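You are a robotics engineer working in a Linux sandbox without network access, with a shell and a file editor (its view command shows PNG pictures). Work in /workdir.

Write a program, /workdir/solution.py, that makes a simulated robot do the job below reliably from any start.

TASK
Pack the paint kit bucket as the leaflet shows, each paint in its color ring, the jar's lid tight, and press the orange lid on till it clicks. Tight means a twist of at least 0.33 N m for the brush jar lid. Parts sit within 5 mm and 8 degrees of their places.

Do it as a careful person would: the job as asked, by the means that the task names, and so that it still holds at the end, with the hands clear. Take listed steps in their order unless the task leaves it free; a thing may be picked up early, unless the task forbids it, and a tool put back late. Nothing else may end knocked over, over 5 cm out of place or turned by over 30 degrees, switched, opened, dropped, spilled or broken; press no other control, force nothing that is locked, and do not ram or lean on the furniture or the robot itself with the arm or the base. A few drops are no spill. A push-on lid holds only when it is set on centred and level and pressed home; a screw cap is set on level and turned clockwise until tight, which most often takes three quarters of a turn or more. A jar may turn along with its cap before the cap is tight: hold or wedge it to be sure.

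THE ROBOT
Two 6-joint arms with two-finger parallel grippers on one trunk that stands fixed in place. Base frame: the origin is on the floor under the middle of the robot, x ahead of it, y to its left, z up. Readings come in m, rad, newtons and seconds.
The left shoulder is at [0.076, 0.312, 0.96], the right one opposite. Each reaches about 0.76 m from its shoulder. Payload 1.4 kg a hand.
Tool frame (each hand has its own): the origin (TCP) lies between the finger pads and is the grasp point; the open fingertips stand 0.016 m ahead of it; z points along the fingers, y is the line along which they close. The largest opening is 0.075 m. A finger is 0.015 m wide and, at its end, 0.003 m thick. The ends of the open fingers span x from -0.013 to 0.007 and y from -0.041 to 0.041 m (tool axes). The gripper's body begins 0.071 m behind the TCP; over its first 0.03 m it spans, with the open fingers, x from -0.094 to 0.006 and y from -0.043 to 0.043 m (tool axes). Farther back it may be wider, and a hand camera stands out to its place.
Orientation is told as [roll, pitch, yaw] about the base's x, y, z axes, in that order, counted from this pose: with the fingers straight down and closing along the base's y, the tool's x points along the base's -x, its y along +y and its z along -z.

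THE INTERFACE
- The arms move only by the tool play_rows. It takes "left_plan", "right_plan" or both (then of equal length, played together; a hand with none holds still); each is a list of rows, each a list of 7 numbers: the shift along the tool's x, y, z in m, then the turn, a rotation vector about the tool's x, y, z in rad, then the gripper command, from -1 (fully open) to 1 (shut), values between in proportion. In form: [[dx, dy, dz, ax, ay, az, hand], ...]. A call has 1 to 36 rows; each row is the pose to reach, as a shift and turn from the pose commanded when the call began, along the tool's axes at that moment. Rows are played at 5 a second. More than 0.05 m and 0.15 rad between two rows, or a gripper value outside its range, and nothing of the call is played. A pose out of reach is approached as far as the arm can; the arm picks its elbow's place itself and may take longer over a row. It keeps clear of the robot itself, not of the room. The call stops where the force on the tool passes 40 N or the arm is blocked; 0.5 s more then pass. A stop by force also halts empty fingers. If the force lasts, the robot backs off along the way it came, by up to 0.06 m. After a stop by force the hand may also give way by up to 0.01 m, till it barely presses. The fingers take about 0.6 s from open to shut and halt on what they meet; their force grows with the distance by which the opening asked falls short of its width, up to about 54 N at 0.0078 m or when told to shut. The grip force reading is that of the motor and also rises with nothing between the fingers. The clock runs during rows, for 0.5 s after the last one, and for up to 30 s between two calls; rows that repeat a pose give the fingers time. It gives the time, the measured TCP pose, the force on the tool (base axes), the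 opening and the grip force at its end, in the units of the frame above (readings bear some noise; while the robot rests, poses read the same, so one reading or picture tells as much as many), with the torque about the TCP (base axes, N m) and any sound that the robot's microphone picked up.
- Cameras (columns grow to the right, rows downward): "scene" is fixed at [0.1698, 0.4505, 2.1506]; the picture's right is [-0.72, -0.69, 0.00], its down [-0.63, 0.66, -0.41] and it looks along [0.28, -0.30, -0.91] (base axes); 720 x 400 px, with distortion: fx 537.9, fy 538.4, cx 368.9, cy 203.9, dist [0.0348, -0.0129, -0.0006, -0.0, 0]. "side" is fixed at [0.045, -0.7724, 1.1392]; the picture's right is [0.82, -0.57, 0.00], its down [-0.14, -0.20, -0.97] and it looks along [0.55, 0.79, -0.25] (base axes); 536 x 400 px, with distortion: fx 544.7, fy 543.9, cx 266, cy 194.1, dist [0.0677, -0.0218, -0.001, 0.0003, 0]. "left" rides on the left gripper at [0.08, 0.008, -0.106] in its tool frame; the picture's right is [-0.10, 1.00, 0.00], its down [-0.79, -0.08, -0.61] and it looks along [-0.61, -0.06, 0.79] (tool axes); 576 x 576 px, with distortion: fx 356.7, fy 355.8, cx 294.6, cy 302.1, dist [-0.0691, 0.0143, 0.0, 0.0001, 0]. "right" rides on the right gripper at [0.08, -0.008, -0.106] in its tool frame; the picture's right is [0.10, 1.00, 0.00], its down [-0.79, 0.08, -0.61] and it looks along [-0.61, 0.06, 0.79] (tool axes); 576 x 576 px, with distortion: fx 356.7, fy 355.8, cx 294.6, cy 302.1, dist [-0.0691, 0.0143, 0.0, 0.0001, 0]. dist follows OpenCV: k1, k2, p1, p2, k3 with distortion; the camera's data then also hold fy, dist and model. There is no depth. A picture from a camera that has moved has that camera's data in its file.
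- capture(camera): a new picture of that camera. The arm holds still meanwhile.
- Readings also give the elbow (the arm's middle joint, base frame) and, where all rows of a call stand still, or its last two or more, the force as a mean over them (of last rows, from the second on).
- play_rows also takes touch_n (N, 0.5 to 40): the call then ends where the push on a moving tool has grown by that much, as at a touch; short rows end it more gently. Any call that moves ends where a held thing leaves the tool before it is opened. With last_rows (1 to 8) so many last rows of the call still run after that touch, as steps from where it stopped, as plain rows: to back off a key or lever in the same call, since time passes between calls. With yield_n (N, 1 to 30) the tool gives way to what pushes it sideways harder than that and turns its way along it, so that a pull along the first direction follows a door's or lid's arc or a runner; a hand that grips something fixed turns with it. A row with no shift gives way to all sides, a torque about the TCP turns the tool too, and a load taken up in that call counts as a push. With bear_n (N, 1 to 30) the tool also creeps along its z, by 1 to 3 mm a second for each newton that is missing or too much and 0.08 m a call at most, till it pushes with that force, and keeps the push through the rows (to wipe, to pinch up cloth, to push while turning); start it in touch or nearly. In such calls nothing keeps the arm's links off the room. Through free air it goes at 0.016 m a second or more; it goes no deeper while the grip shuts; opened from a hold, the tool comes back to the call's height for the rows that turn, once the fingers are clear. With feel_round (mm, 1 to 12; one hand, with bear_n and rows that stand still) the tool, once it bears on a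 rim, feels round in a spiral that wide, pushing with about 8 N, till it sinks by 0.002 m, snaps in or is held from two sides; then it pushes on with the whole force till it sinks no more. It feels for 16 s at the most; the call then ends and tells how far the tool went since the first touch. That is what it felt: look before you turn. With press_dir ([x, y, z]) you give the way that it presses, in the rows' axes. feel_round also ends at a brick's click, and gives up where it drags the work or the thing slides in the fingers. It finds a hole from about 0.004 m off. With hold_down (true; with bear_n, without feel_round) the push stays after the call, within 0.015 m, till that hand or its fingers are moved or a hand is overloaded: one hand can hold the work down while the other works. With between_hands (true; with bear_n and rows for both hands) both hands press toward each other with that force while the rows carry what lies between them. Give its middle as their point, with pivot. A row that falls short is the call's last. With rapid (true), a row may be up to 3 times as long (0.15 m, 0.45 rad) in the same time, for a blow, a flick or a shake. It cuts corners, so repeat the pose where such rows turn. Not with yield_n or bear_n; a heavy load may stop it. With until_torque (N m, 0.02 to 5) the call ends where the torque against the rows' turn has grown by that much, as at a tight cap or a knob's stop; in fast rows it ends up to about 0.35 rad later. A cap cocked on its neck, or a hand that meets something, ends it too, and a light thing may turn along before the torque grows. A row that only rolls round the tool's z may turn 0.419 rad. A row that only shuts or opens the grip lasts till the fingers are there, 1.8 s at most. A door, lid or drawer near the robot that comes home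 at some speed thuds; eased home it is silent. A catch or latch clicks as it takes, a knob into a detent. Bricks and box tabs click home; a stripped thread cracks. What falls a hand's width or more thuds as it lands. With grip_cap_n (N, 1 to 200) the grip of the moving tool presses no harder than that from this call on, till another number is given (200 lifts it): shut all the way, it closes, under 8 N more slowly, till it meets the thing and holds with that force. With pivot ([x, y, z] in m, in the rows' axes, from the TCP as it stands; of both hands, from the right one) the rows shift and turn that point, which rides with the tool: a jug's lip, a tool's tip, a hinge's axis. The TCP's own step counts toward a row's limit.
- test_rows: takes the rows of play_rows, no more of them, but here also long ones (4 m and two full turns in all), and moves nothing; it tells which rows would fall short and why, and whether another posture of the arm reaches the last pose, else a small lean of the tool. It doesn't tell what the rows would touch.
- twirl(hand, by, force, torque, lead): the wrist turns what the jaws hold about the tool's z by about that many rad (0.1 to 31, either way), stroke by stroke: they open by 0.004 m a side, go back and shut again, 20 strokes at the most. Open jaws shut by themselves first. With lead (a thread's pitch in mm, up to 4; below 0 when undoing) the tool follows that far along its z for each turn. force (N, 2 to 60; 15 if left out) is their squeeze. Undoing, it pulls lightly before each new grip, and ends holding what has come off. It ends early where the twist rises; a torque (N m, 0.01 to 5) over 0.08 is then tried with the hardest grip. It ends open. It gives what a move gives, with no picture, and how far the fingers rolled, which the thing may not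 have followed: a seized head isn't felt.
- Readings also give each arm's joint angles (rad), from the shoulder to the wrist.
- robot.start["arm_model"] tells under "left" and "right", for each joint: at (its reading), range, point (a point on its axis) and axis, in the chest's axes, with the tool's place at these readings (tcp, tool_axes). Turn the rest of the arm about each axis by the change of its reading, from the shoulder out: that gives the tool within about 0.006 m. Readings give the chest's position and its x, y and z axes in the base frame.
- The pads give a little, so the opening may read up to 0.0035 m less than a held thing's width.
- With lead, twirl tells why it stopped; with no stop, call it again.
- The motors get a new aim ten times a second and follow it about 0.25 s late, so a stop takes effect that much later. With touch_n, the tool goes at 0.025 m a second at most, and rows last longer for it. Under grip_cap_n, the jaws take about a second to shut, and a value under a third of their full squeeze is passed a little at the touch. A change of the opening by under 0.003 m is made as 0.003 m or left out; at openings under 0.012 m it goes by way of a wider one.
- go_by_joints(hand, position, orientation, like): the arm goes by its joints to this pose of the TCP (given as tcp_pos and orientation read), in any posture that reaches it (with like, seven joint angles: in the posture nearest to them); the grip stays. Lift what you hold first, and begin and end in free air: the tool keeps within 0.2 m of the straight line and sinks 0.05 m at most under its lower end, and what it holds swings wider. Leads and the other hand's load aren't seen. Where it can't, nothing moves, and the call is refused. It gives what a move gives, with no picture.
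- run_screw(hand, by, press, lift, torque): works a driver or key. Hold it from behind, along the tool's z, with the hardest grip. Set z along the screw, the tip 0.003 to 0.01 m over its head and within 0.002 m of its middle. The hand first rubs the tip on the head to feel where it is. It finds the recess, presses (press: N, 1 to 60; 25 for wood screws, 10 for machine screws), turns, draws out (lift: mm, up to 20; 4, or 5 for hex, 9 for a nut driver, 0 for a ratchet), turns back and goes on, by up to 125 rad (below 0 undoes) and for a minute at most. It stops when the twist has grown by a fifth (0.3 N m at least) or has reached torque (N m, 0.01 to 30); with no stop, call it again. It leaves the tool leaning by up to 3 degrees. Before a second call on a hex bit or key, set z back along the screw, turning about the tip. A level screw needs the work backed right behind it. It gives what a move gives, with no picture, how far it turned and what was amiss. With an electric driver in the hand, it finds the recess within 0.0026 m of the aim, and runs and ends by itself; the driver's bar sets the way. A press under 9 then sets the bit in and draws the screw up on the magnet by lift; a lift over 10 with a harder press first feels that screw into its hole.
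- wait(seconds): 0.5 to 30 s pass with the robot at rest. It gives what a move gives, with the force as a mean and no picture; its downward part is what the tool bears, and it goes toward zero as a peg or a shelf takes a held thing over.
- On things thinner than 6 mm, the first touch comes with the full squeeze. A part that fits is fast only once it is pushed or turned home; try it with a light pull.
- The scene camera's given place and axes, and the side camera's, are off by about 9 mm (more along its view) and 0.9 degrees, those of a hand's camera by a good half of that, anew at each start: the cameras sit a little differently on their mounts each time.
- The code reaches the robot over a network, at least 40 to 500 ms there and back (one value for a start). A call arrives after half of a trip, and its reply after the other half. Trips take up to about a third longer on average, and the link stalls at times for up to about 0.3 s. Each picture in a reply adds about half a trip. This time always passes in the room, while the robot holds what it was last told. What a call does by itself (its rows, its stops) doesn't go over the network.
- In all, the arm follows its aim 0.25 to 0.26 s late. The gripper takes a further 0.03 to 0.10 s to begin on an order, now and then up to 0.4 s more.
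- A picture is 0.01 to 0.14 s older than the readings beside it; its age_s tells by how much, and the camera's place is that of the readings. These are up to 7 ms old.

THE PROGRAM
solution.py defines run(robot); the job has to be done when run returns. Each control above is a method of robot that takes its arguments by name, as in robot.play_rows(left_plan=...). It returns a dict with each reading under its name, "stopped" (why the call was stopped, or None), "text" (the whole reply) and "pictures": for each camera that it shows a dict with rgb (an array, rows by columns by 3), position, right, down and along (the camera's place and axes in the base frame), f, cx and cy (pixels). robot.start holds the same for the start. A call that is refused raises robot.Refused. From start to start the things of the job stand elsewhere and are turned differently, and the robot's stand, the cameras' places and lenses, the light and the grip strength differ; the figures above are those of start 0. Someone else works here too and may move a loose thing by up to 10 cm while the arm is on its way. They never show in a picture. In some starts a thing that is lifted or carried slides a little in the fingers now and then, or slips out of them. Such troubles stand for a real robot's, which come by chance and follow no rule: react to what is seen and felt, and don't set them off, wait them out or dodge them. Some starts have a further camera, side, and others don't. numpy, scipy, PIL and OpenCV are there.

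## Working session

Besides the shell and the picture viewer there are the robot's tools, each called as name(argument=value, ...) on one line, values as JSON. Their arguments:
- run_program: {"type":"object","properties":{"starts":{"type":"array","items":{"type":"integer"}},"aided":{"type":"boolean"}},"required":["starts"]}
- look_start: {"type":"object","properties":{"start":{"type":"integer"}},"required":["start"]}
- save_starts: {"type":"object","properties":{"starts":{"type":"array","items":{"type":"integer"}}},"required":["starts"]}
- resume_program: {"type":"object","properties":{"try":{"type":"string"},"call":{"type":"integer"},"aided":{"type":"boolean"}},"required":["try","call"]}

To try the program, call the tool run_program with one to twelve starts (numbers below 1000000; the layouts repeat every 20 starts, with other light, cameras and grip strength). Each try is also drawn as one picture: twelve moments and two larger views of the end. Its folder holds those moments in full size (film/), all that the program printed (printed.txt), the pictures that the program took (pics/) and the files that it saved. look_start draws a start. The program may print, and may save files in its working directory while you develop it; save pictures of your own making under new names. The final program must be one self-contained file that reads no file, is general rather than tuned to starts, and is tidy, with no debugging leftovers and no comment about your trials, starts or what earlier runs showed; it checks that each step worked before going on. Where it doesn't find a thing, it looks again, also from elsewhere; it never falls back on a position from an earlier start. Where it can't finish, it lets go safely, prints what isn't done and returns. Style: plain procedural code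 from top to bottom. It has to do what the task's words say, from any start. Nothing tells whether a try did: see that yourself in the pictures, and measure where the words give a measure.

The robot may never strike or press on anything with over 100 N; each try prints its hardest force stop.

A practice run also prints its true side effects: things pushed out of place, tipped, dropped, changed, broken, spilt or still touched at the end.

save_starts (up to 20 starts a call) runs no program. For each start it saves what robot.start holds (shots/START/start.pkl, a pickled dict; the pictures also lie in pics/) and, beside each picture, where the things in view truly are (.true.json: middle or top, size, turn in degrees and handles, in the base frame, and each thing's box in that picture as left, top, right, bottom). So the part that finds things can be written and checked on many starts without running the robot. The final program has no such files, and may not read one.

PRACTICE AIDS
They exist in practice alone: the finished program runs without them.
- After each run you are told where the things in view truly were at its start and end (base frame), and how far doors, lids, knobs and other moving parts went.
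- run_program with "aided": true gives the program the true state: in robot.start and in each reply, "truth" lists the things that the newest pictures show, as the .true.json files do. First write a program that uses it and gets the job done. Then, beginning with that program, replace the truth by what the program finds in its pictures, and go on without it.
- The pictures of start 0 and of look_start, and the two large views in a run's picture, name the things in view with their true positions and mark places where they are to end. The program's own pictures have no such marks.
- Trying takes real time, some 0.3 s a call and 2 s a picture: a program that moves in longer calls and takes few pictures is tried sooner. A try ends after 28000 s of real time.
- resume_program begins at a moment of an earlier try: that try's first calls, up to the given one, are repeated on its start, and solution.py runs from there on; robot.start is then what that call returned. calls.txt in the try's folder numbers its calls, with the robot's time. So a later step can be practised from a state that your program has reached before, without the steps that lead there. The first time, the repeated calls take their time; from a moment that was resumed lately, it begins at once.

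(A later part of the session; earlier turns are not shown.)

```bash
cd /workdir && cat src/e_move.py
```

```text
# ---------------------------------------------------------------- moving the arms

SHOULDER = np.eye(6)[1]
RUN_UPS = np.array(np.meshgrid([1, -1], [0], *[[1, -1]] * 4)).reshape(6, -1).T


def heed(w, reply):
    """Takes in the readings of a reply."""
    w.reply = reply
    w.clicks += any(line.startswith("heard") and ("snap" in line or "click" in line) for line in reply["text"].splitlines())
    for hand, arm in w.arms.items():
        q = solve(arm, tool_reading(reply, hand), np.array(reply[hand + "_joint angles"])[JOINTS])[0][0]
        keep, shake = np.exp(-norm(q - arm.q) / 0.6), arm.slots[2]
        w.x[shake] *= keep
        w.P[shake, :] *= keep
        w.P[:, shake] *= keep
        loosen(w, shake, SHAKE * np.sqrt(1 - keep ** 2))
        arm.way = np.clip(arm.way + (q - arm.q) / 0.003, -1, 1)
        arm.q, arm.opening = q, reply[hand + "_opening"]
    refresh(w, w.x)


def rows_for(arm, aims):
    steps = inv(chain(arm, arm.aim)[0]) @ chain(arm, np.array(aims))[0]
    return np.c_[steps[:, :3, 3], rotvec(steps), np.full(len(steps), arm.grip)].tolist()


def play(w, arm, aims, **options):
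    """Plays joint aims as rows. Returns whether all of them were played."""
    reply = w.robot.play_rows(**{arm.name + "_plan": rows_for(arm, aims)}, **options)
    heed(w, reply)
    whole = not reply["stopped"] and "out of reach" not in reply["text"]
    arm.aim, arm.strain = (aims[-1], arm.strain) if whole else (arm.q + arm.side * PLAY, np.zeros(6))
    if "now the measured one" in reply["text"]:
        arm.aim, arm.side, arm.strain = arm.q, np.zeros(6), np.zeros(6)
    return whole


def strain_for(arm, q, push):
    """How far the aim has to lie beyond the soft joints for the tool to push down with this force."""
    T, points, axes = chain(arm, q)
    return np.cross(axes, T[:3, 3] - points) @ (-push * Z) / STIFFNESS


def travel(w, arm, path, pace=1.0, rest=2, push=0.0):
    """Goes through a list of joint readings. The aim runs ahead of each moving joint by the play that friction gives it."""
    corners, q, moved = [arm.aim], arm.q, 0
    arm.side = np.where(SHOULDER, np.clip((arm.aim - arm.q - arm.strain) / PLAY, -1, 1), arm.side)
    for target in path:
        step = np.where(np.abs(target - q) > 7e-4, target - q, 0)
        side, strain = np.sign(step), strain_for(arm, target, push)
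        corners.append(corners[-1] + (side - arm.side) * PLAY)
        corners.append(corners[-1] + step + strain - arm.strain)
        q, arm.side, arm.strain, moved = q + step, side, strain, moved + np.abs(step)
    line = np.concatenate([[corners[0]], *[between(a, b, 8) for a, b in zip(corners, corners[1:])]])
    T = chain(arm, line)[0]
    strides = gap(T[:-1], T[1:])
    effort = np.maximum(norm(strides[:, :3]) / 0.04, norm(strides[:, 3:]) / 0.12)
    slack = np.arange(len(effort)) // 8 % 2 == 0
    clock = np.r_[0, np.cumsum(effort / np.where(slack, 1, pace) + 1e-9)]
    ticks = np.r_[between(0, clock[-1] - min(0.35, 0.3 * clock[-1]), int(np.ceil(clock[-1]))), [clock[-1]] * rest, clock[-1]]
    aims = np.clip(np.stack([np.interp(ticks, clock, column) for column in line.T], 1), *(arm.limits + [-0.08, -0.02]).T)
    whole = all(play(w, arm, aims[k:k + 36]) for k in range(0, len(aims), 36))
    if whole:
        arm.way = np.where((moved > 0.02) & (arm.side != 0), arm.side, arm.way)
        refresh(w, w.x)
    return whole


def ease(w, arm):
    """Lets the aim sink back to where the arm is, so that it neither bears nor presses."""
    arm.side, arm.strain = np.zeros((2, 6))
    play(w, arm, between(arm.aim, arm.q, 1 + int(np.abs(arm.aim - arm.q).sum() / 0.06)))


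def set_fingers(w, arm, opening):
    arm.grip = float(np.clip(1 - opening / 0.0375, -1, 1))
    play(w, arm, [arm.aim] * 3)


def miss_of(arm, T, point):
    """The shift of a point of the tool, and the turn, that are missing to the pose T."""
    return np.r_[apply(T, point) - apply(arm.T, point), rotvec(T @ inv(arm.T))]


def off_line(miss, slant):
    """How bad a miss is for a tool that is going to come down along a slant."""
    return norm((miss - miss[2] * np.multiply(slant, [1, 1, 0, 1, 1, 1])) * [1, 1, 0.22, 0.035, 0.035, 0.035])


def home_in(w, arm, T, point=np.zeros(3), within=MM, slant=0):
    """Brings the tool to a nearby pose by the readings, caring most for one of its points. Returns the miss there.

    The joints stick on short moves, so the tool comes down on the pose with a run-up in each joint but the stiffest.
    """
    for _ in range(3):
        miss = miss_of(arm, T, point)
        if off_line(miss, slant) < within:
            break
        tool, points, axes = chain(arm, arm.q)
        J = np.c_[np.cross(axes, apply(tool, point) - points), 0.08 * axes] * np.abs(RUN_UPS[:1].T)
        steer = np.linalg.solve(J @ J.T + 0.008 ** 2 * np.eye(6), J * [1, 1, 1, 0.08, 0.08, 0.08])
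        target, sinking = arm.q + steer @ miss, -0.012 * steer[:, 2]
        if norm(miss * [1, 1, 0.7, 0.3, 0.3, 0.3]) > 0.009:
            target, margin = (a[0] for a in reach(w, arm, T, arm.q))
            if margin < 0.02:
                break
        runs = np.where(np.abs(sinking) > 0.015, sinking, 0.015 * RUN_UPS)
        run = runs[(norm((runs - sinking) @ J[:, :3]) + 0.5 * MM * (np.sign(runs) != arm.side).sum(1)).argmin()]
        target = target - np.abs(RUN_UPS[0]) * (np.sign(run) - arm.way) * w.x[arm.joint_slot[12:]]
        travel(w, arm, [target - run, target], 0.15)
    return miss_of(arm, T, point)


# ---------------------------------------------------------------- keeping clear

def gripper(arm, opening):
    """Points on the hand in its tool frame, each with the room that it needs."""
    ribs = np.array([[(6.5, 0, 15), (7.5, 0, -15), (8, 1, -31), (8, 2, -55), (8, 3, -70)],
                     [(6.5, 2.5, 15), (8, 7, -15), (8, 13, -31), (8.5, 22, -55), (8.5, 24, -70)],
                     [(-6, 0, 15), (-29, 0, -15), (-45, 1, -31), (-94, 3, -54), (-94, 3, -70)],
                     [(-6, 2.5, 15), (-29, 5, -15), (-45, 10, -31), (-94, 20, -54), (-94, 20, -70)]]) * MM
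    faces = np.concatenate(between(ribs[:2], ribs[2:], 4)[:3])
    finger = np.concatenate([between(a, b, int(norm(b - a) / pitch) + 1) for lines, pitch in ((ribs, 4 * MM), (faces, 12 * MM))
                             for line in lines for a, b in zip(line, line[1:])] + [ribs[:, 0]])
    corners = np.array([(6, 45, -71), (-94, 45, -71), (-94, -45, -71), (6, -45, -71), (6, 45, -71)]) * MM
    body = np.concatenate([between(a, b, 14) for a, b in zip(corners, corners[1:])] + [between(corners[0], corners[2], 6)])
    balls = np.r_[between((-44 * MM, 0, -0.08), (-44 * MM, 0, -0.26), 6), between((0, 0, -0.14), arm.given_mount[:3, 3], 5)]
    P = np.concatenate([*on_fingers(finger, opening), body, balls])
    needs = np.r_[np.where(P[:-11, 2] > 8 * MM, -4, 0), [38] * 6, [8] * 4, 18] * MM
    return P, needs


def clearance(arm, T, opening, things, load=None, far=0.012):
    """The least room that the hand, with the points of a load, has among things at each of the poses T, up to far."""
    P, needs = gripper(arm, opening)
    if load is not None:
        P, needs = np.r_[P, load], np.r_[needs, np.zeros(len(load))]
    P = apply(T, P)
    standing, bulky = [t for t in things if t.name != "mat"], needs > 0
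    space = np.empty(P.shape[:-1])
    space[..., bulky], space[..., ~bulky] = room(standing, P[..., bulky, :], 0.065), room(standing, P[..., ~bulky, :], far)
    return ((np.minimum(space, P[..., 2]) if len(standing) < len(things) else space) - needs).min(-1, initial=far)


def tip_point(w, arm):
    """The point of the tool that matters most: the foot of what it holds, else the grasp point."""
    return apply(inv(arm.T), w.things[arm.holds].T[:3, 3]) if arm.holds else np.zeros(3)


def column(w, arm, T, lifts, near):
    """Joint readings for the pose T raised by each lift, leaning forward no more than the arm needs; None where it can't."""
    pivot = apply(T, tip_point(w, arm))
    across = np.cross(unit(np.r_[pivot[:2] - arm.points[0, :2], 0]), Z)
    leans = frame(pivot) @ spin(across, np.arange(0, 42, 3) * DEG) @ frame(-pivot) @ T
    q, margin = reach(w, arm, np.stack([raised(leans, dz) for dz in lifts]), near)
    good = margin.reshape(len(lifts), -1) > 0.05
    return [row[fine.argmax()] if fine.any() else None for row, fine in zip(q.reshape(len(lifts), -1, 6), good)]


def go_over(w, arm, T):
    """Takes the tool up, across and down to the pose T, as low as is safe. Returns whether it got there."""
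    goal, arm.watches = column(w, arm, T, [0], None)[0], False
    if goal is None:
        return False
    things = known(w, family(w, arm.name))
    load = apply(inv(arm.T) @ w.things[arm.holds].T, w.things[arm.holds].skin[::3]) if arm.holds else None
    heights = np.arange(min(arm.T[2, 3], T[2, 3]), 0.34, 0.02)
    up = column(w, arm, arm.T, np.maximum(heights - arm.T[2, 3], 0), arm.q)
    down = column(w, arm, T, np.maximum(heights - T[2, 3], 0), goal)
    ways = [k for k in range(len(heights)) if up[k] is not None and down[k] is not None]
    if not ways:
        return False
    opening = arm.opening if arm.holds else max(arm.opening, 0.0375 * (1 - arm.grip))
    rooms = [clearance(arm, true_tool(w, arm, between(up[k], down[k], 24)), opening, things, load, 0.025).min() for k in ways]
    top = ways[np.argmax(np.array(rooms) - 1e-5 * np.arange(len(ways)))]
    pace = 0.7 if arm.holds else 1.0
    rising = [up[k] for k in ways if k <= top and heights[k] > arm.T[2, 3] + 5 * MM]
    sinking = [down[k] for k in ways[::-1] if k < top and heights[k] > T[2, 3] + 5 * MM] + [goal]
    if rising and not travel(w, arm, rising, pace, rest=0):
        return False
    if heights[top] < T[2, 3] + 5 * MM:
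        there = travel(w, arm, [goal], pace)
    else:
        there = travel(w, arm, [down[top]], pace, rest=0) and travel(w, arm, sinking, 0.6 * pace)
    if there and np.abs(arm.aim - arm.q - arm.side * PLAY).max() > 0.035:
        arm.aim = arm.q + arm.side * PLAY
    return there


def pointing(position, bearing, lean):
    """The tool's pose at a position, its fingers leaning from straight down toward a bearing."""
    return frame(position) @ spin(Z, bearing) @ spin(-Y, lean) @ DOWN


def park(w, arm):
    """Takes an arm out of the way, to its own side."""
    side = np.sign(arm.points[0, 1])
    T = pointing(np.r_[arm.points[0, :2] + [0.21, 0.19 * side], 0.25], 0.5 * side, 0)
    if norm(arm.T[:3, 3] - T[:3, 3]) > 0.07:
        go_over(w, arm, T)


def other_arm(w, arm):
    return next(other for other in w.arms.values() if other is not arm)


def make_way(w, arm):
    park(w, other_arm(w, arm))
```

```bash
cd /workdir && cat src/f_plan.py src/g_find.py
```

```text
# ---------------------------------------------------------------- choosing grasps and spots

PAD = np.array([-2, 0, 5]) * MM
LEANS = np.array([-45, -30, -20, -10, 0, 8, 15, 22, 30, 37, 45, 52, 60]) * DEG
AWKWARD = 0.5 * np.abs(LEANS - 5 * DEG) + 2 * np.maximum(np.abs(LEANS) - 30 * DEG, 0)
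GRIPS = dict(  # the point between the pads, the bearing and sideways slant of the fingers, and the width there
    paint=[((0, 0, 74), 0, 0, 26)], varnish=[((0, 0, 74), 0, 0, 32)], jar=[((0, 0, 70), 0, 0, 38.8)],
    cap=[((0, 0, 13), 0, 0, 45)], closed=[((0, 0, 76), 0, 0, 45)], dauber=[((0, 0, 28), 0, 0, 14)],
    brush=[((x, -8, z), yaw, slant, 16) for yaw in (90, -90)
           for x, z, slant in ((0, 12, 0), (2, 13.6, 20), (-2, 13.6, -20), (3.5, 14.6, 28), (-3.5, 14.6, -28))],
    caddy=[((0, y, 74), yaw, 0, 10.2) for y in (0, -15, 15) for yaw in (90, -90)],
    tray=[((0, 0, 26.5), yaw, 0, 9.2) for yaw in (90, -90)] + [((2, 0, 28), 0, 0, 56)],
    lid=[((0, y, 30), yaw, 0, 14) for y in (0, -15, 15) for yaw in (90, -90)],
    bucket=[((x, y, 122), 0, 0, 2.8) for x in (0, -20, 20) for y in (-108.4, 108.4)]
    + [((-78, 0, 122), yaw, 0, 2.8) for yaw in (90, -90)])


def grasps_of(w, name):
    """Each way to hold a thing: the tool's pose in the thing's frame, the width there, and what speaks against it."""
    grasps, widths, against = [], [], []
    kind = "paint" if name in PAINTS else "closed" if name == w.things["cap"].parent else name.split()[0]
    for point, yaw, slant, width in GRIPS[kind]:
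        grasps.append(frame(np.multiply(point, MM)) @ spin(Y, slant * DEG) @ pointing(np.zeros(3), yaw * DEG, LEANS) @ frame(-PAD))
        widths.append(np.full(len(LEANS), width * MM))
        against.append((name != "bucket") * abs(point[1]) / 100 + abs(slant) / 40 + AWKWARD)
    return np.concatenate(grasps), np.concatenate(widths), np.concatenate(against)


def alike(name, T):
    """The poses that come to the same as T for a thing: all turns of it if it is round."""
    return T @ spin(Z, np.arange(0, 1 if name in TURNS else 360, 15) * DEG)


def posed(w, name, T):
    """A copy of a thing at another pose."""
    return Record(**{**vars(w.things[name]), "T": T})


def merits(w, arm, T, opening, things, lift, target=()):
    """How good tool poses T are, there and on the way up by lift: -1 if out of reach, the room lacking if too tight."""
    shape, T = T.shape[:-2], T.reshape(-1, 4, 4)
    opening, merit = np.broadcast_to(opening, shape).ravel(), np.full(len(T), -1.0)
    k = np.flatnonzero((T[:, 2, 2] < -0.3) & (norm(apply(T, [(-0.044, 0, -0.24)])[:, 0, :2] - arm.points[0, :2]) < 0.56))
    margin = np.zeros(len(T))
    for dz in (0, lift):
        if len(k):
            found = reach(w, arm, raised(T[k], dz))[1]
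            margin[k] = np.minimum(margin[k], found) if dz else found
            k = k[margin[k] > 0.07]
    standing = [t for t in things if t.name != "mat"]
    for width in np.unique(opening[k]):
        m = k[opening[k] == width]
        space = np.min([clearance(arm, raised(T[m], dz), width, standing) for dz in (0, 0.015, 0.04)], 0)
        least = np.minimum(space, clearance(arm, T[m], width, [w.things["mat"], *target]))
        merit[m] = np.where(least > 0, 1.5 * np.sqrt(np.clip(space / 0.012, 0, 1)) + 0.8 * np.minimum(margin[m] / 0.2, 1), least)
    return merit.reshape(shape)


def sighted(arm, merit, T, spot, things):
    """The merits of tool poses T, lessened where other things hide a spot from the hand's camera."""
    eyes = apply(T[merit > 0], [arm.given_mount[:3, 3]])
    lines = eyes + (spot - eyes) * np.linspace(0, 0.88, 24)[:, None]
    merit[merit > 0] *= np.where(room(things, lines, 0.005).min(1) > 3 * MM, 1, 0.4)
    return merit


def steady(w, arm, merit, T):
    """The merits of tool poses T, lessened where the elbow is nearly straight, which makes the tool wander."""
    if (merit > 0).any():
        merit[merit > 0] *= np.interp(reach(w, arm, T[merit > 0])[0][:, 2], [0.55, 1.0], [0.25, 1])
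    return merit


def wide(width):
    return np.minimum(width + 0.018, 0.075)


def holds_on(w, name, T, things):
    """For each hand the grasps that it can take on a thing at T, with their merits and the tool's poses."""
    grasps, widths, against = grasps_of(w, name)
    tools, holds = alike(name, T)[None] @ grasps[:, None], []
    for arm in w.arms.values():
        merit = merits(w, arm, tools, wide(widths)[:, None], things, 0.03, [posed(w, name, T)])
        merit = sighted(arm, merit, tools, apply(T, w.things[name].high * [0, 0, 0.7]), things)
        best, k = (merit - 1e-3 * norm(rotvec(tools @ DOWN))).argmax(1), np.flatnonzero(merit.max(1) > 0)
        if len(k):
            holds.append(Record(arm=arm, merit=merit.max(1)[k], tools=tools[k, best[k]], grasps=grasps[k], widths=widths[k],
                                against=against[k]))
    return holds


def holds_now(w, name, things):
    """The same for a thing where it is; if it is in a hand, just that grasp."""
    thing = w.things[name]
    if thing.parent not in HANDS:
        return holds_on(w, name, thing.T, things)
    arm = w.arms[thing.parent]
    return [Record(arm=arm, merit=np.array([2.0]), tools=arm.T[None], grasps=(inv(thing.T) @ arm.T)[None],
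                   widths=np.array([arm.width]), against=np.zeros(1))]


def leaving(w, arm, name, seat, things, grasps, widths):
    """For each grasp its best merit at a seat, and the thing's pose, turn and drop for that."""
    turns, drops = alike(name, np.eye(4)), np.linspace(0, seat.drop, 3 if seat.drop else 1)
    poses = np.concatenate([raised(seat_pose(w, seat) @ turns, dz) for dz in drops])
    merit = np.concatenate([merits(w, arm, part[None] @ grasps[:, None], widths[:, None] + 0.007, things, seat.entry - dz + 0.008)
                            for part, dz in zip(np.split(poses, len(drops)), drops)], 1)
    poised = raised(seat_pose(w, seat), seat.entry + 5 * MM)
    tools = (poised @ np.tile(turns, (len(drops), 1, 1)))[None] @ grasps[:, None]
    merit = sighted(arm, steady(w, arm, merit, tools) if seat.entry else merit, tools, poised[:3, 3], things)
    merit = np.where(merit > 0, merit * (1 - 6 * np.repeat(drops, len(turns))), merit)
    best = (merit - 1e-4 * norm(rotvec(poses[None] @ grasps[:, None] @ DOWN))).argmax(1)
    return merit.max(1), turns[best % len(turns)], drops[best // len(turns)]


def seat_on(parent, local, entry=0.0, drop=0.0, hands=HANDS, hidden=False):
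    """A place for a thing.

    entry is how far above it the thing begins to go in, and drop how far it may be let fall.
    A hidden seat can't be seen by the hand that brings the thing.
    """
    return Record(parent=parent, local=local, entry=entry, drop=drop, hands=hands, hidden=hidden)


def seat_pose(w, seat):
    return node_of(w, seat.parent, w.x)[0] @ seat.local


def plan_carry(w, name, holds, seat, things):
    """The best of these holds to take a thing to a seat, or None."""
    best = None
    for hold in (hold for hold in holds if hold.arm.name in seat.hands):
        there = leaving(w, hold.arm, name, seat, things, hold.grasps, hold.widths)[0]
        total = np.where(there > 0, 2 + np.minimum(there, hold.merit) + 0.3 * (there + hold.merit) - hold.against, 0)
        i = total.argmax()
        if total[i] > (best.merit if best else 0):
            best = Record(arm=hold.arm, tool=hold.tools[i], width=hold.widths[i], opening=wide(hold.widths[i]), merit=total[i])
    return best
# ---------------------------------------------------------------- finding things

LARGE = ["lid", "caddy", "tray", "bucket"]
PLAIN = 0.6


def rests_of(thing):
    """How a thing may rest on the mat: upright, or on its side too if it is a bottle that was lost."""
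    side = frame(thing.high[0] * Z) @ spin(X, np.pi / 2) @ frame(-thing.high[2] / 2 * Z)
    return [np.eye(4), side] if thing.known and thing.name in HOLES else [np.eye(4)]


def locate(w, names, pics, centre=None, radius=None):
    """Searches pictures for things, on the whole mat or round a centre. The plainest finds are taken first."""
    if centre is None:
        mat = w.things["mat"]
        centre, radius = mat.T[:2, 3], np.abs(mat.T[:2, :2]) @ mat.high[:2]

    def best(name):
        return max((search(w, pic, name, centre, radius, rest) for pic in pics for rest in rests_of(w.things[name])),
                   key=lambda find: find[0])

    finds, taken = {name: best(name) for name in names}, []
    for _ in range(3 * len(names)):
        name = max(finds, key=lambda n: finds[n][0], default=None)
        if name is None or finds[name][0] < PLAIN:
            break
        T = finds.pop(name)[1]
        if vacant(w, name, T[:3, 3], 0.005):
            turns = T @ spin(Z, np.arange(symmetry(name)) * 2 * np.pi / symmetry(name))
            put(w, name, None, turns[norm(rotvec(turns @ inv(w.things[name].T))).argmin()], 5 * ON_MAT)
            taken.append(name)
        else:
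            finds[name] = best(name)
    return taken


def view_from(w, arm, spot):
    """Takes a picture from high up, with a spot of the table near its middle."""
    toward = spot[:2] - arm.points[0, :2]
    out = np.clip(norm(toward) - 0.08, 0.25, 0.42)
    stand, lean = arm.points[0, :2] + unit(toward) * out, np.clip(1.8 * (norm(toward) - out), 12 * DEG, 35 * DEG)
    make_way(w, arm)
    go_over(w, arm, pointing(np.r_[stand, 0.235], np.arctan2(*toward[::-1]), lean))
    if arm.opening < 0.07:
        set_fingers(w, arm, 0.075)
    return look(w, arm.name)


def watch_pose(w, arm, seat):
    """A pose for the other hand from which its camera sees the held thing go into its seat, or None."""
    watcher, thing = other_arm(w, arm), w.things[arm.holds]
    poised = raised(seat_pose(w, seat), seat.entry + 5 * MM)
    foot = apply(poised, thing.skin[thing.skin[:, 2] < 5 * MM])
    foot, things = foot[::1 + len(foot) // 12], known(w, ["mat", thing.name])
    P, needs = gripper(arm, arm.opening)
    busy = poised @ inv(thing.T) @ arm.T
    hand = KDTree(np.concatenate([apply(raised(busy, dz), P) for dz in (0, 0.05, 0.1)]))
    bearings = -np.sign(watcher.points[0, 1]) * np.arange(45, 121, 15) * DEG
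    best, best_merit = None, 0
    for distance in (0.26, 0.3, 0.34, 0.38):
        T = np.concatenate([pointing(poised[:3, 3], b, np.arange(2, 43, 8) * DEG) for b in bearings])
        T = T @ frame(distance * np.array([0.3, 0, -0.95]) - watcher.mount[:3, 3])
        for pose in T[(reach(w, watcher, T)[1] > 0.12) & (clearance(watcher, T, 0.075, things, far=0.03) > 0.025)]:
            lines = foot + (apply(pose, watcher.mount[:3, 3]) - foot) * np.linspace(0.03, 0.8, 45)[:, None, None]
            free = np.minimum(room(things, lines), KDTree(apply(busy, P)).query(lines)[0] - 4 * MM).min(0) > 2 * MM
            merit = free.mean() / distance
            if merit > best_merit and hand.query(apply(pose, P))[0].min() > 0.07:
                best, best_merit = pose, merit
    return best


def views(w, arms):
    """Pictures of each arm's half of the mat."""
    mat = w.things["mat"].T[:3, 3]
    for arm in arms:
        for y in (0.33, 0.07):
            yield view_from(w, arm, mat + [-0.05, y * np.sign(arm.points[0, 1]), 0])


def find_mat(w, pic):
    """Finds the mat in the picture from above, trying other heights of the table if need be."""
    found = []
    for rise in (0, -0.04, 0.04, -0.08, 0.08):
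        trial = Record(**{**vars(pic), "C": raised(pic.C, -rise)})
        found.append((*search(w, trial, "mat", (0.58, 0), (0.15, 0.15)), rise))
        if found[-1][0] > 0.2:
            break
    _, T, rise = max(found, key=lambda find: find[0])
    if T is None:
        raise RuntimeError("the mat was not found")
    w.level += rise
    put(w, "mat", None, T, 20 * ON_MAT * [1, 1, 0, 0, 0, 0.2])
    pic.C = raised(pic.C, -rise)


def unknown(w):
    return [name for name, thing in w.things.items() if not thing.known]


def survey(w):
    """Finds the large things from above, and then all the rest from the hands."""
    for hand, arm in w.arms.items():
        prepare(w, hand, w.robot.start["pictures"][hand])
        park(w, arm)
    above = take_picture(w, "scene")
    find_mat(w, above)
    locate(w, LARGE, [above])
    for thing in known(w):
        loosen(w, thing.slot, 0.02 * ON_MAT * [1, 1, 0, 0, 0, 0.1])
    fit(w, above)
    pics = list(views(w, w.arms.values()))
    locate(w, [name for name in unknown(w) if name in LARGE], pics)
    locate(w, unknown(w), pics)
    for name in unknown(w):
        hunt(w, name)


def shows(pic, names, share=0.4):
    """Whether a good share of these things' edges were where they should be in a picture."""
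    return matched(pic.support, names) > share and sum(pic.support.get(name, (0, 0))[1] for name in names) >= 10


def missing(w, pic, thing):
    """Whether a picture shows plainly that a thing is not where it should be."""
    if pic.support.get(thing.name, (0, 0))[1] <= 25 or shows(pic, [thing.name], 0.25):
        return False
    return agreement(pic, pic.C, thing, known(w, [thing.name]), grey_of(w, pic, pic.C)) < 0.25


def observe(w, arm):
    """Looks with a hand's camera, and notes what is no longer where it stood."""
    pic = look(w, arm.name)
    for thing in known(w, ["mat"]):
        if shows(pic, [thing.name], 0.55):
            thing.doubted = False
        elif thing.parent is None and missing(w, pic, thing):
            thing.doubted = True
    return pic


def found_anew(w, pic, name):
    """Searches round the place of a thing that fits a picture badly. A large one may half fit by its long edges alone."""
    thing = w.things[name]
    if shows(pic, family(w, name), 0.3 if thing.parent else 0.7 if name in LARGE else 0.5):
        return False
    return bool(locate(w, [name], [pic], thing.T[:2, 3], np.array([0.12, 0.12])))


def still_there(w, arm, name):
    """Looks at a thing from close above, and tells whether it stands about where it was."""
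    thing = w.things[name]
    before, pic = thing.T[:3, 3], observe(w, arm)
    if name in LARGE and found_anew(w, pic, name):
        pic = observe(w, arm)
    thing.doubted = not shows(pic, family(w, name))
    return not thing.doubted and norm(thing.T[:3, 3] - before) < 0.015


def hunt(w, name):
    """Looks for a lost thing from one place after another."""
    thing = w.things[name]
    arms = sorted((a for a in w.arms.values() if not a.holds), key=lambda a: norm(a.points[0] - thing.T[:3, 3]))
    if thing.known:
        pic = view_from(w, arms[0], thing.T[:3, 3])
        if found_anew(w, pic, name) or shows(pic, family(w, name), 0.3 if thing.parent else 0.5):
            thing.doubted = False
            look(w, arms[0].name)
            return
    for pic in views(w, arms):
        if locate(w, [name], [pic]):
            return
    for arm in arms:
        park(w, arm)
    if not locate(w, [name], [look(w, "scene")]):
        raise RuntimeError(f"the {name} was not found")


def upright(T):
    """The pose on the mat under T."""
    return frame(T[:3, 3] * [1, 1, 0]) @ spin(Z, yaw_of(T))


def still_held(arm):
    return arm.opening > max(arm.shut - 0.003, MM)


def check_grips(w):
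    """Notes a thing that has left the fingers. It is to be looked for under the hand."""
    for arm in w.arms.values():
        if arm.holds and not still_held(arm):
            thing, seat, arm.holds = w.things[arm.holds], SEATS.get(arm.holds), None
            if seat and norm((seat_pose(w, seat) - thing.T)[:2, 3]) < 0.012:
                put(w, thing.name, seat.parent, seat_pose(w, seat), IN_SEAT)
            else:
                put(w, thing.name, None, upright(thing.T), 5 * ON_MAT)
            thing.doubted = True


def settle_doubts(w):
    check_grips(w)
    for thing in known(w):
        if thing.doubted:
            hunt(w, thing.name)
```

```bash
cd /workdir && cat src/h_carry.py src/i_lids.py
```

```text
# ---------------------------------------------------------------- taking and setting down

POISED = 9 * MM
PECKS = np.array([(0, 0, 0), (0, 0, 0), (-2, 0, 0), (0, 2, 0), (2, 0, 0), (0, -2, 0),
                  (-2, 2, 0), (2, 2, 0), (2, -2, 0), (-2, -2, 0)]) * MM


def lifted(w, arm, T, heights, pace=0.5):
    """Takes the tool straight through the pose T raised by each height."""
    path = [q for q in column(w, arm, T, heights, arm.q) if q is not None]
    return bool(path) and travel(w, arm, path, pace)


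def approach(w, name, plan):
    """Brings the open fingers round a thing, by a look from above it and one from close by. Returns whether they are there."""
    arm, thing = plan.arm, w.things[name]
    start = thing.T
    grasp = inv(start) @ plan.tool
    others = known(w, ["mat", *family(w, name)])
    space = min(clearance(arm, plan.tool, plan.opening, others), 8 * MM)
    make_way(w, arm)
    arm.grip = 1 - plan.opening / 0.0375
    if not go_over(w, arm, raised(plan.tool, 0.05)) or not still_there(w, arm, name):
        return False
    if clearance(arm, thing.T @ grasp, plan.opening, others) < space - 2 * MM:
        return False
    home_in(w, arm, raised(thing.T @ grasp, 0.035), within=2.5 * MM)
    lifted(w, arm, thing.T @ grasp, [0.015, 0])
    for _ in range(3):
        if not shows(observe(w, arm), family(w, name), 0.3) or norm(thing.T[:3, 3] - start[:3, 3]) > 0.02:
            lifted(w, arm, arm.T, [0.025, 0.05])
            thing.doubted = True
            return False
        if norm(miss_of(arm, thing.T @ grasp, PAD)[:3]) < 2 * MM:
            break
        if norm(home_in(w, arm, thing.T @ grasp, PAD, 1.2 * MM)[:3]) < 1.5 * MM:
            break
    return True


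def clasp(w, plan):
    """Shuts the fingers. Unless they stop at the planned width, they open again and withdraw."""
    ease(w, plan.arm)
    set_fingers(w, plan.arm, 0)
    if max(plan.width - 0.008, MM) < plan.arm.opening < plan.width + 0.003:
        plan.arm.width, plan.arm.shut = plan.width, plan.arm.opening
        return True
    set_fingers(w, plan.arm, plan.opening)
    lifted(w, plan.arm, plan.arm.T, [0.025, 0.05])
    return False


def take(w, name, plan):
    """Grips a thing. Returns whether the fingers hold it."""
    arm, thing = plan.arm, w.things[name]
    grasp = inv(thing.T) @ plan.tool
    if not approach(w, name, plan):
        return False
    held = inv(arm.T) @ thing.T
    if not clasp(w, plan):
        loosen(w, thing.slot, 0.005 * ON_MAT)
        return False
    put(w, name, arm.name, arm.T @ clamped(held, grasp), IN_HAND)
    arm.holds = name
    return True


def clamped(held, grasp):
    """A thing's pose in the tool frame once the pads have centred it and squared it up."""
    pinched = apply(grasp, PAD)
    across = held[:3, :3] @ grasp[:3, 1]
    R = turn(np.cross(across, Y)) @ held[:3, :3]
    return frame(apply(held, pinched) * [1, 0, 1] - R @ pinched, R)


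def dip_of(w, arm):
    """How the held thing moves, per unit of height, when the shoulder alone turns. That is the arm's steadiest motion."""
    tool, points, axes = chain(arm, arm.q)
    twist = np.r_[np.cross(axes[1], apply(tool, tip_point(w, arm)) - points[1]), axes[1]]
    return twist / twist[2]


def goal_of(w, arm, seat, height, back=0.0):
    """The tool's pose that brings the held thing to a height over its seat, or so far back from there along the dip."""
    return nudged(raised(seat_pose(w, seat), height), back * dip_of(w, arm)) @ inv(w.things[arm.holds].T) @ arm.T


def poised_at(w, arm, seat):
    return goal_of(w, arm, seat, seat.entry - MM, POISED)


def short_of(w, arm, seat):
    return miss_of(arm, goal_of(w, arm, seat, 0), tip_point(w, arm))


def height_over(w, arm, seat):
    return -short_of(w, arm, seat)[2]


def all_clear(w, arm, seat):
    """Looks, and tells whether the thing is still held and all round its seat is as it was."""
    for onlooker in (arm, other_arm(w, arm)):
        if onlooker is arm or onlooker.watches:
            observe(w, onlooker)
    spot = seat_pose(w, seat)[:3, 3]
    return still_held(arm) and not any(t.doubted and norm(t.T[:3, 3] - spot) < 0.3 for t in known(w))


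def line_up(w, arm, seat, within):
    """Poises the held thing over its seat, by sight. Returns how far off it is, or None if not all is clear."""
    for _ in range(4):
        if not all_clear(w, arm, seat):
            return None
        off = off_line(miss_of(arm, poised_at(w, arm, seat), tip_point(w, arm)), dip_of(w, arm))
        if off < within:
            break
        off = off_line(home_in(w, arm, poised_at(w, arm, seat), tip_point(w, arm), 0.8 * within, dip_of(w, arm)), dip_of(w, arm))
    return off


def sink_to(w, arm, seat, height, pace):
    """Lowers the held thing straight to a height over its seat. Returns how much is missing."""
    for _ in range(2):
        left = height_over(w, arm, seat) - height
        if left > 2 * MM:
            lifted(w, arm, arm.T, -between(0, min(left + 2 * MM, 0.06), 1 + int(left / 0.02)), pace)
    return height_over(w, arm, seat) - height


def lower(w, arm, seat):
    """Lowers the held thing, feeling first whether it goes into its seat. Returns whether it did."""
    for _ in range(2):
        depth = height_over(w, arm, seat) - max(seat.entry - 8 * MM, -2 * MM)
        if depth > 4 * MM:
            travel(w, arm, [arm.q + SHOULDER * depth * norm(dip_of(w, arm)[3:])], 0.06)
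    if seat.entry:
        inside = max(seat.entry - 0.014, seat.drop)
        if height_over(w, arm, seat) > seat.entry - 4 * MM or sink_to(w, arm, seat, inside, 0.06) > 5 * MM:
            return False
        look(w, arm.name)
        if height_over(w, arm, seat) > inside + 5 * MM or norm(short_of(w, arm, seat)[:2]) > 6 * MM:
            return False
    return sink_to(w, arm, seat, seat.drop, 0.3 if seat.entry else 0.15) < 0.012


def peck(w, arm, seat):
    """Tries the held thing on its seat, then round it, learning from each touch. Returns whether it went in."""
    within = 1.2 * MM if seat.entry else 3.5 * MM
    for aside in PECKS:
        aim = seat_on(seat.parent, frame(aside * (0.7 if arm.holds == "cap" else 1)) @ seat.local, seat.entry)
        off = line_up(w, arm, aim, within)
        if off is None:
            break
        if off > 2 * within:
            continue
        if lower(w, arm, seat):
            return True
        ease(w, arm)
        if abs(height_over(w, arm, seat) - seat.entry) < 5 * MM:
            touches(w, arm.holds, seat.parent, seat.local[2, 3] + seat.entry)
        lifted(w, arm, arm.T, [seat.entry + POISED - height_over(w, arm, seat)])
    return False


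def bring_in(w, arm, seat):
    """Takes the held thing into a seat without letting go. Returns the seat as it was used, or None if it failed."""
    thing = w.things[arm.holds]
    things = known(w, family(w, thing.name))
    merit, turned, drop = leaving(w, arm, thing.name, seat, things, (inv(thing.T) @ arm.T)[None], np.array([arm.width]))
    seat = seat_on(seat.parent, seat.local @ turned[0], seat.entry, drop[0], hidden=seat.hidden)
    shaft = apply(raised(seat_pose(w, seat), np.arange(0, 0.14, 0.02)), thing.skin[::4])
    near = [apply(t.T, t.skin)[:, 2].max() for t in things if room([t], shaft).min() < 0.02]
    over = max(near, default=0) - seat_pose(w, seat)[2, 3] + 0.025
    descent = over - 0.008 - seat.entry - POISED
    make_way(w, arm)
    if merit[0] < -4 * MM or not go_over(w, arm, goal_of(w, arm, seat, over)):
        return None
    post = watch_pose(w, arm, seat) if seat.hidden else None
    if post is not None:
        other_arm(w, arm).watches = go_over(w, other_arm(w, arm), post)
    if not all_clear(w, arm, seat):
        return None
    home_in(w, arm, raised(poised_at(w, arm, seat), descent), tip_point(w, arm), 2.5 * MM)
    lifted(w, arm, poised_at(w, arm, seat), between(descent, 0, 1 + int(abs(descent) / 0.03)))
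    if peck(w, arm, seat):
        return seat
    ease(w, arm)
    lifted(w, arm, arm.T, between(0, descent + 0.008, 3))
    return None


def let_go(w, arm, seat):
    """Opens the fingers a little and lifts them off. Returns whether what they held is seen to stay in the seat."""
    thing, arm.holds = w.things[arm.holds], None
    if seat.parent:
        put(w, thing.name, seat.parent, seat_pose(w, seat), IN_SEAT)
    else:
        put(w, thing.name, None, upright(thing.T), 2 * ON_MAT)
    ease(w, arm)
    set_fingers(w, arm, arm.width + (0.004 if seat.parent == "tray" else 0.007))
    lifted(w, arm, arm.T, [0.02, 0.045])
    thing.doubted = missing(w, observe(w, arm), thing)
    return not thing.doubted


def set_down(w, arm, seat):
    """Puts the held thing in a seat and lets go. Returns whether it is seen to stand there."""
    seat = bring_in(w, arm, seat)
    return seat is not None and let_go(w, arm, seat)


def free_spots(w, name, things, hand):
    """Poses on the mat with room for a thing, the roomiest and handiest first."""
    mat, skin = w.things["mat"], w.things[name].skin
    grid = np.mgrid[mat.low[0]:mat.high[0]:0.006, mat.low[1]:mat.high[1]:0.012, 0:1].reshape(3, -1).T
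    turns = spin(Z, np.array([0, -np.pi / 2, np.pi / 2] if name.startswith("brush") else [0.0]))
    T = (frame(apply(mat.T, grid) * [1, 1, 0])[:, None] @ turns).reshape(-1, 4, 4)
    far = norm(T[:, :2, 3] - w.arms[hand].points[0, :2])
    T, far = T[far < 0.56], far[far < 0.56]
    P = apply(T, skin[::1 + len(skin) // 40])
    space = room([t for t in things if t.name != "mat"], P).min(1)
    inner = apply(inv(mat.T), 0.7 * P + 0.3 * T[:, None, :3, 3])
    good = (space > 7 * MM) & vacant(w, name, T[:, :3, 3]) & (np.abs(inner[..., :2]) < mat.high[:2]).all((1, 2))
    spots = []
    for spot in T[good][np.argsort((np.maximum(far, 0.4) - 8 * np.minimum(space, 0.025))[good])]:
        if all(norm(spot[:3, 3] - other[:3, 3]) > 0.05 or norm(spot[:3, 0] - other[:3, 0]) > 1 for other in spots):
            spots.append(spot)
    return spots


def stopover(w, name, seat, now, then):
    """A free spot that a thing can be brought to among the things now, and later be taken from to its seat."""
    holds = holds_now(w, name, now)
    best, best_merit = None, 0
    for hand in HANDS:
        for spot in free_spots(w, name, now + then, hand)[:6]:
            first = plan_carry(w, name, holds, seat_on(None, spot), now)
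            onward = plan_carry(w, name, holds_on(w, name, spot, then), seat, then) if first or best_merit < 1 else None
            merit = onward and (first.merit + onward.merit if first else 0.1 * onward.merit)
            if merit and merit > best_merit:
                best, best_merit = seat_on(None, spot), merit
    if best is None:
        raise RuntimeError(f"no way was found to bring the {name} to its place")
    return best


def seated(w, name, seat):
    """Whether a thing is known to sit in a seat."""
    thing = w.things[name]
    off = gap(alike(name, seat_pose(w, seat)), thing.T) * [1, 1, 1, 1, 1, name in TURNS] * (0.5 if name in HOLES else 1)
    return thing.parent == seat.parent and not thing.doubted and norm(off[0, :3]) < 4.5 * MM and norm(off[:, 3:]).min() < 6.5 * DEG


def carry(w, name, choose_seat):
    """Brings a thing to the seat that choose_seat gives, by way of a free spot where no hand can do it in one go."""
    for _ in range(10):
        settle_doubts(w)
        things, goal = known(w, family(w, name)), choose_seat(w, name)
        if seated(w, name, goal):
            return
        holds = holds_now(w, name, things)
        seat, plan = goal, plan_carry(w, name, holds, goal, things)
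        if not plan:
            seat = stopover(w, name, goal, things, things)
            plan = plan_carry(w, name, holds, seat, things)
        if not plan:
            break
        if (plan.arm.holds or take(w, name, plan)) and set_down(w, plan.arm, seat) and seat is goal and not seat.parent:
            return
    raise RuntimeError(f"the {name} could not be brought to its place")
# ---------------------------------------------------------------- the jar's lid

TIGHT = 0.6
STROKE = 24 * DEG
MEETING = frame((0.44, -0.01, 0.235)) @ spin(Z, 45 * DEG) @ spin(-Y, 35 * DEG)


def swing(w, arm, T, axis, start, end, push=0.0, pace=0.6):
    """Takes the tool through the pose T, turned about the z axis of a frame from one angle to another."""
    poses = axis @ spin(Z, between(start, end, 1 + int(abs(end - start) / 0.15))) @ inv(axis) @ T
    return travel(w, arm, [arm.q, *reach(w, arm, poses, arm.q)[0]], pace, push=push)


def stroke_start(w, arm):
    """The tool's pose on the jar's lid from which it has room for one stroke between the bucket's walls."""
    top, bearing = apply(w.things["cap"].T, [0, 0, 0.0135]), yaw_of(w.things["bucket"].T) + 60 * DEG
    starts, ends = (pointing(top, b, np.arange(-11, -2) * DEG) @ frame(-PAD) for b in (bearing, bearing - STROKE))
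    return starts[np.minimum(reach(w, arm, ends)[1], 0.18).argmax()]


def screw_on(w):
    """Starts the lid on its thread in short strokes, pressing so that the jar stays. Returns whether the fingers hold it."""
    arm, cap = w.arms["right"], w.things["cap"]
    plan = Record(arm=arm, tool=stroke_start(w, arm), width=0.045, opening=0.051)
    if not approach(w, "cap", plan) or not clasp(w, plan):
        return False
    for _ in range(3):
        tool, axis = stroke_start(w, arm), frame(cap.T[:3, 3])
        swing(w, arm, tool, axis, 0, -STROKE, push=13)
        ease(w, arm)
        set_fingers(w, arm, plan.opening)
        swing(w, arm, tool, axis, -STROKE, -4 * DEG)
        loosen(w, w.things["bucket"].slot, 1.5 * MM * ON_MAT)
        look(w, arm.name)
        home_in(w, arm, stroke_start(w, arm), PAD, 1.5 * MM)
        if not clasp(w, plan):
            return False
    return True


def twist_of(w, arm, axis):
    """The torque with which the hand turns clockwise about the z axis of a frame, as the motors tell it."""
    return np.array(w.reply[arm.name + "_torque"]) @ axis[:3, 2]


def hand_over(w, giver, taker):
    giver.holds, taker.holds = None, giver.holds
    put(w, taker.holds, taker.name, w.things[taker.holds].T, IN_HAND)


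def regrip(w, right, left, start):
    """Lets go of the lid while the left hand holds the jar, and grips it again at the start of a stroke."""
    jar, grasp = w.things["jar"], inv(start.jar) @ start.tool
    ease(w, right)
    set_fingers(w, right, 0.06)
    turned = yaw_of(inv(start.jar) @ jar.T)
    put(w, "jar", "right", jar.T @ spin(Z, -turned), IN_HAND)
    hand_over(w, right, left)
    swing(w, right, jar.T @ grasp, jar.T, turned, 0)
    for _ in range(3):
        look(w, "right")
        home_in(w, right, jar.T @ grasp, PAD, 2.5 * MM)
        set_fingers(w, right, 0)
        if still_held(right):
            hand_over(w, left, right)
            return
        set_fingers(w, right, 0.06)
    raise RuntimeError("the jar's lid could not be gripped again")


def twist_tight(w, right, left):
    """Turns the lid, stroke by stroke, while the left hand holds the jar. Returns whether the torque was reached."""
    jar = w.things["jar"]
    start = Record(jar=jar.T, tool=right.T)
    swing(w, right, right.T, jar.T, 0, -5 * DEG, pace=0.3)
    free = twist_of(w, right, jar.T)
    set_fingers(w, left, 0)
    left.width, left.shut = 0.042, 0.04
    for _ in range(7):
        torque, angle = 0, 0
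        while angle < 80 and still_held(left) and still_held(right):
            step = 8 if torque < 0.2 else 3
            swing(w, right, right.T, jar.T, 0, -step * DEG, pace=0.3)
            torque, angle = twist_of(w, right, jar.T) - free, angle + step
            if torque > TIGHT:
                print(f"the jar's lid is tight: {torque:.2f} N m")
                return True
        if not still_held(left):
            break
        regrip(w, right, left, start)
    return False


def tighten(w):
    """Lifts the jar by its lid to the other hand, which holds it for the twisting. Returns whether the lid is tight."""
    right, left, jar = w.arms["right"], w.arms["left"], w.things["jar"]
    put(w, "cap", "jar", jar.T @ frame(0.0645 * Z), 0.3 * ON_MAT)
    put(w, "jar", "right", jar.T, IN_HAND)
    right.holds, grasp = "jar", inv(jar.T) @ right.T
    if not lifted(w, right, right.T, between(0, 0.15, 6)):
        return False
    turned = spin(Z, 15 * DEG + yaw_of(grasp @ DOWN))
    if not travel(w, right, reach(w, right, MEETING @ inv(turned) @ grasp, right.q)[0], 0.6):
        return False
    hold = turned @ pointing([0, 0, 0.024], -110 * DEG, 100 * DEG) @ frame(-PAD)
    left.grip = -1.0
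    tight = False
    if go_over(w, left, jar.T @ hold @ frame(-0.08 * Z)) and shows(look(w, "left"), ["jar"]):
        hold = jar.T @ hold
        home_in(w, left, hold @ frame(-0.06 * Z), within=2 * MM)
        travel(w, left, reach(w, left, hold @ frame(np.outer([-0.03, 0], Z)), left.q)[0], 0.5)
        tight = twist_tight(w, right, left)
        ease(w, right)
        set_fingers(w, left, 0.075)
        travel(w, left, reach(w, left, hold @ frame(np.outer([-0.03, -0.09], Z)), left.q)[0], 0.7)
        loosen(w, jar.slot, IN_HAND * MM)
    else:
        put(w, "cap", "right", w.things["cap"].T, IN_HAND)
        put(w, "jar", "caddy", seat_pose(w, SEATS["jar"]), IN_HAND)
        right.holds = "cap"
    park(w, left)
    return tight


def close_jar(w):
    for _ in range(4):
        carry(w, "cap", seat_for)
        tight = screw_on(w) and tighten(w)
        carry(w, "jar", seat_for)
        if tight:
            return
    raise RuntimeError("the jar's lid is not tight")


# ---------------------------------------------------------------- the bucket's lid

def draw_near(w):
    """Hooks two open fingers behind the lid's handle and draws it over the mat toward the robot."""
    lid = w.things["lid"]
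    arm = w.arms["left" if lid.T[1, 3] > 0 else "right"]
    leans = np.arange(25, 65, 3) * DEG
    hooks = np.array([pointing([0.014 + 0.02 * np.tan(a), 0, 0.022], 0, a) @ frame([-7 * MM, 0, -14 * MM]) for a in leans])
    fine = np.min([reach(w, arm, raised(lid.T @ hooks, dz))[1] for dz in (0, 0.05)], 0) > 0.08
    hook = hooks[fine.argmax()]
    make_way(w, arm)
    arm.grip = 1 - 0.06 / 0.0375
    if not go_over(w, arm, raised(lid.T @ hook, 0.05)) or not still_there(w, arm, "lid"):
        return
    home_in(w, arm, raised(lid.T @ hook, 0.035), within=2 * MM)
    lifted(w, arm, lid.T @ hook, [0.015, 0])
    home_in(w, arm, lid.T @ hook, within=1.5 * MM)
    goal = frame([0.485, np.sign(lid.T[1, 3]) * 0.28, 0])
    way = nudged(lid.T, between(np.zeros(6), gap(lid.T, goal @ frame(-0.008 * X)), 10))
    travel(w, arm, reach(w, arm, way @ hook, arm.q)[0], 0.3)
    lifted(w, arm, frame(0.006 * X) @ arm.T, [0, 0.025, 0.05])
    put(w, "lid", None, goal, 8 * ON_MAT * [1, 1, 1, 1, 1, 0.4])
    observe(w, arm)


def press_home(w, arm):
    """Sets the held lid on the bucket and presses harder and harder. Returns whether it clicked."""
    clicks = w.clicks
    if bring_in(w, arm, SEATS["lid"]):
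        for push in (8, 14, 20, 25, 30, 35):
            if w.clicks == clicks:
                travel(w, arm, [arm.q], push=push)
        ease(w, arm)
    return w.clicks > clicks


def close_bucket(w):
    for _ in range(7):
        settle_doubts(w)
        things = known(w, ["lid"])
        plan = plan_carry(w, "lid", holds_now(w, "lid", things), SEATS["lid"], things)
        if plan and (plan.arm.holds or take(w, "lid", plan)) and press_home(w, plan.arm):
            let_go(w, plan.arm, SEATS["lid"])
            return
        if not plan and w.things["lid"].parent is None:
            draw_near(w)
    raise RuntimeError("the bucket's lid did not click")
```

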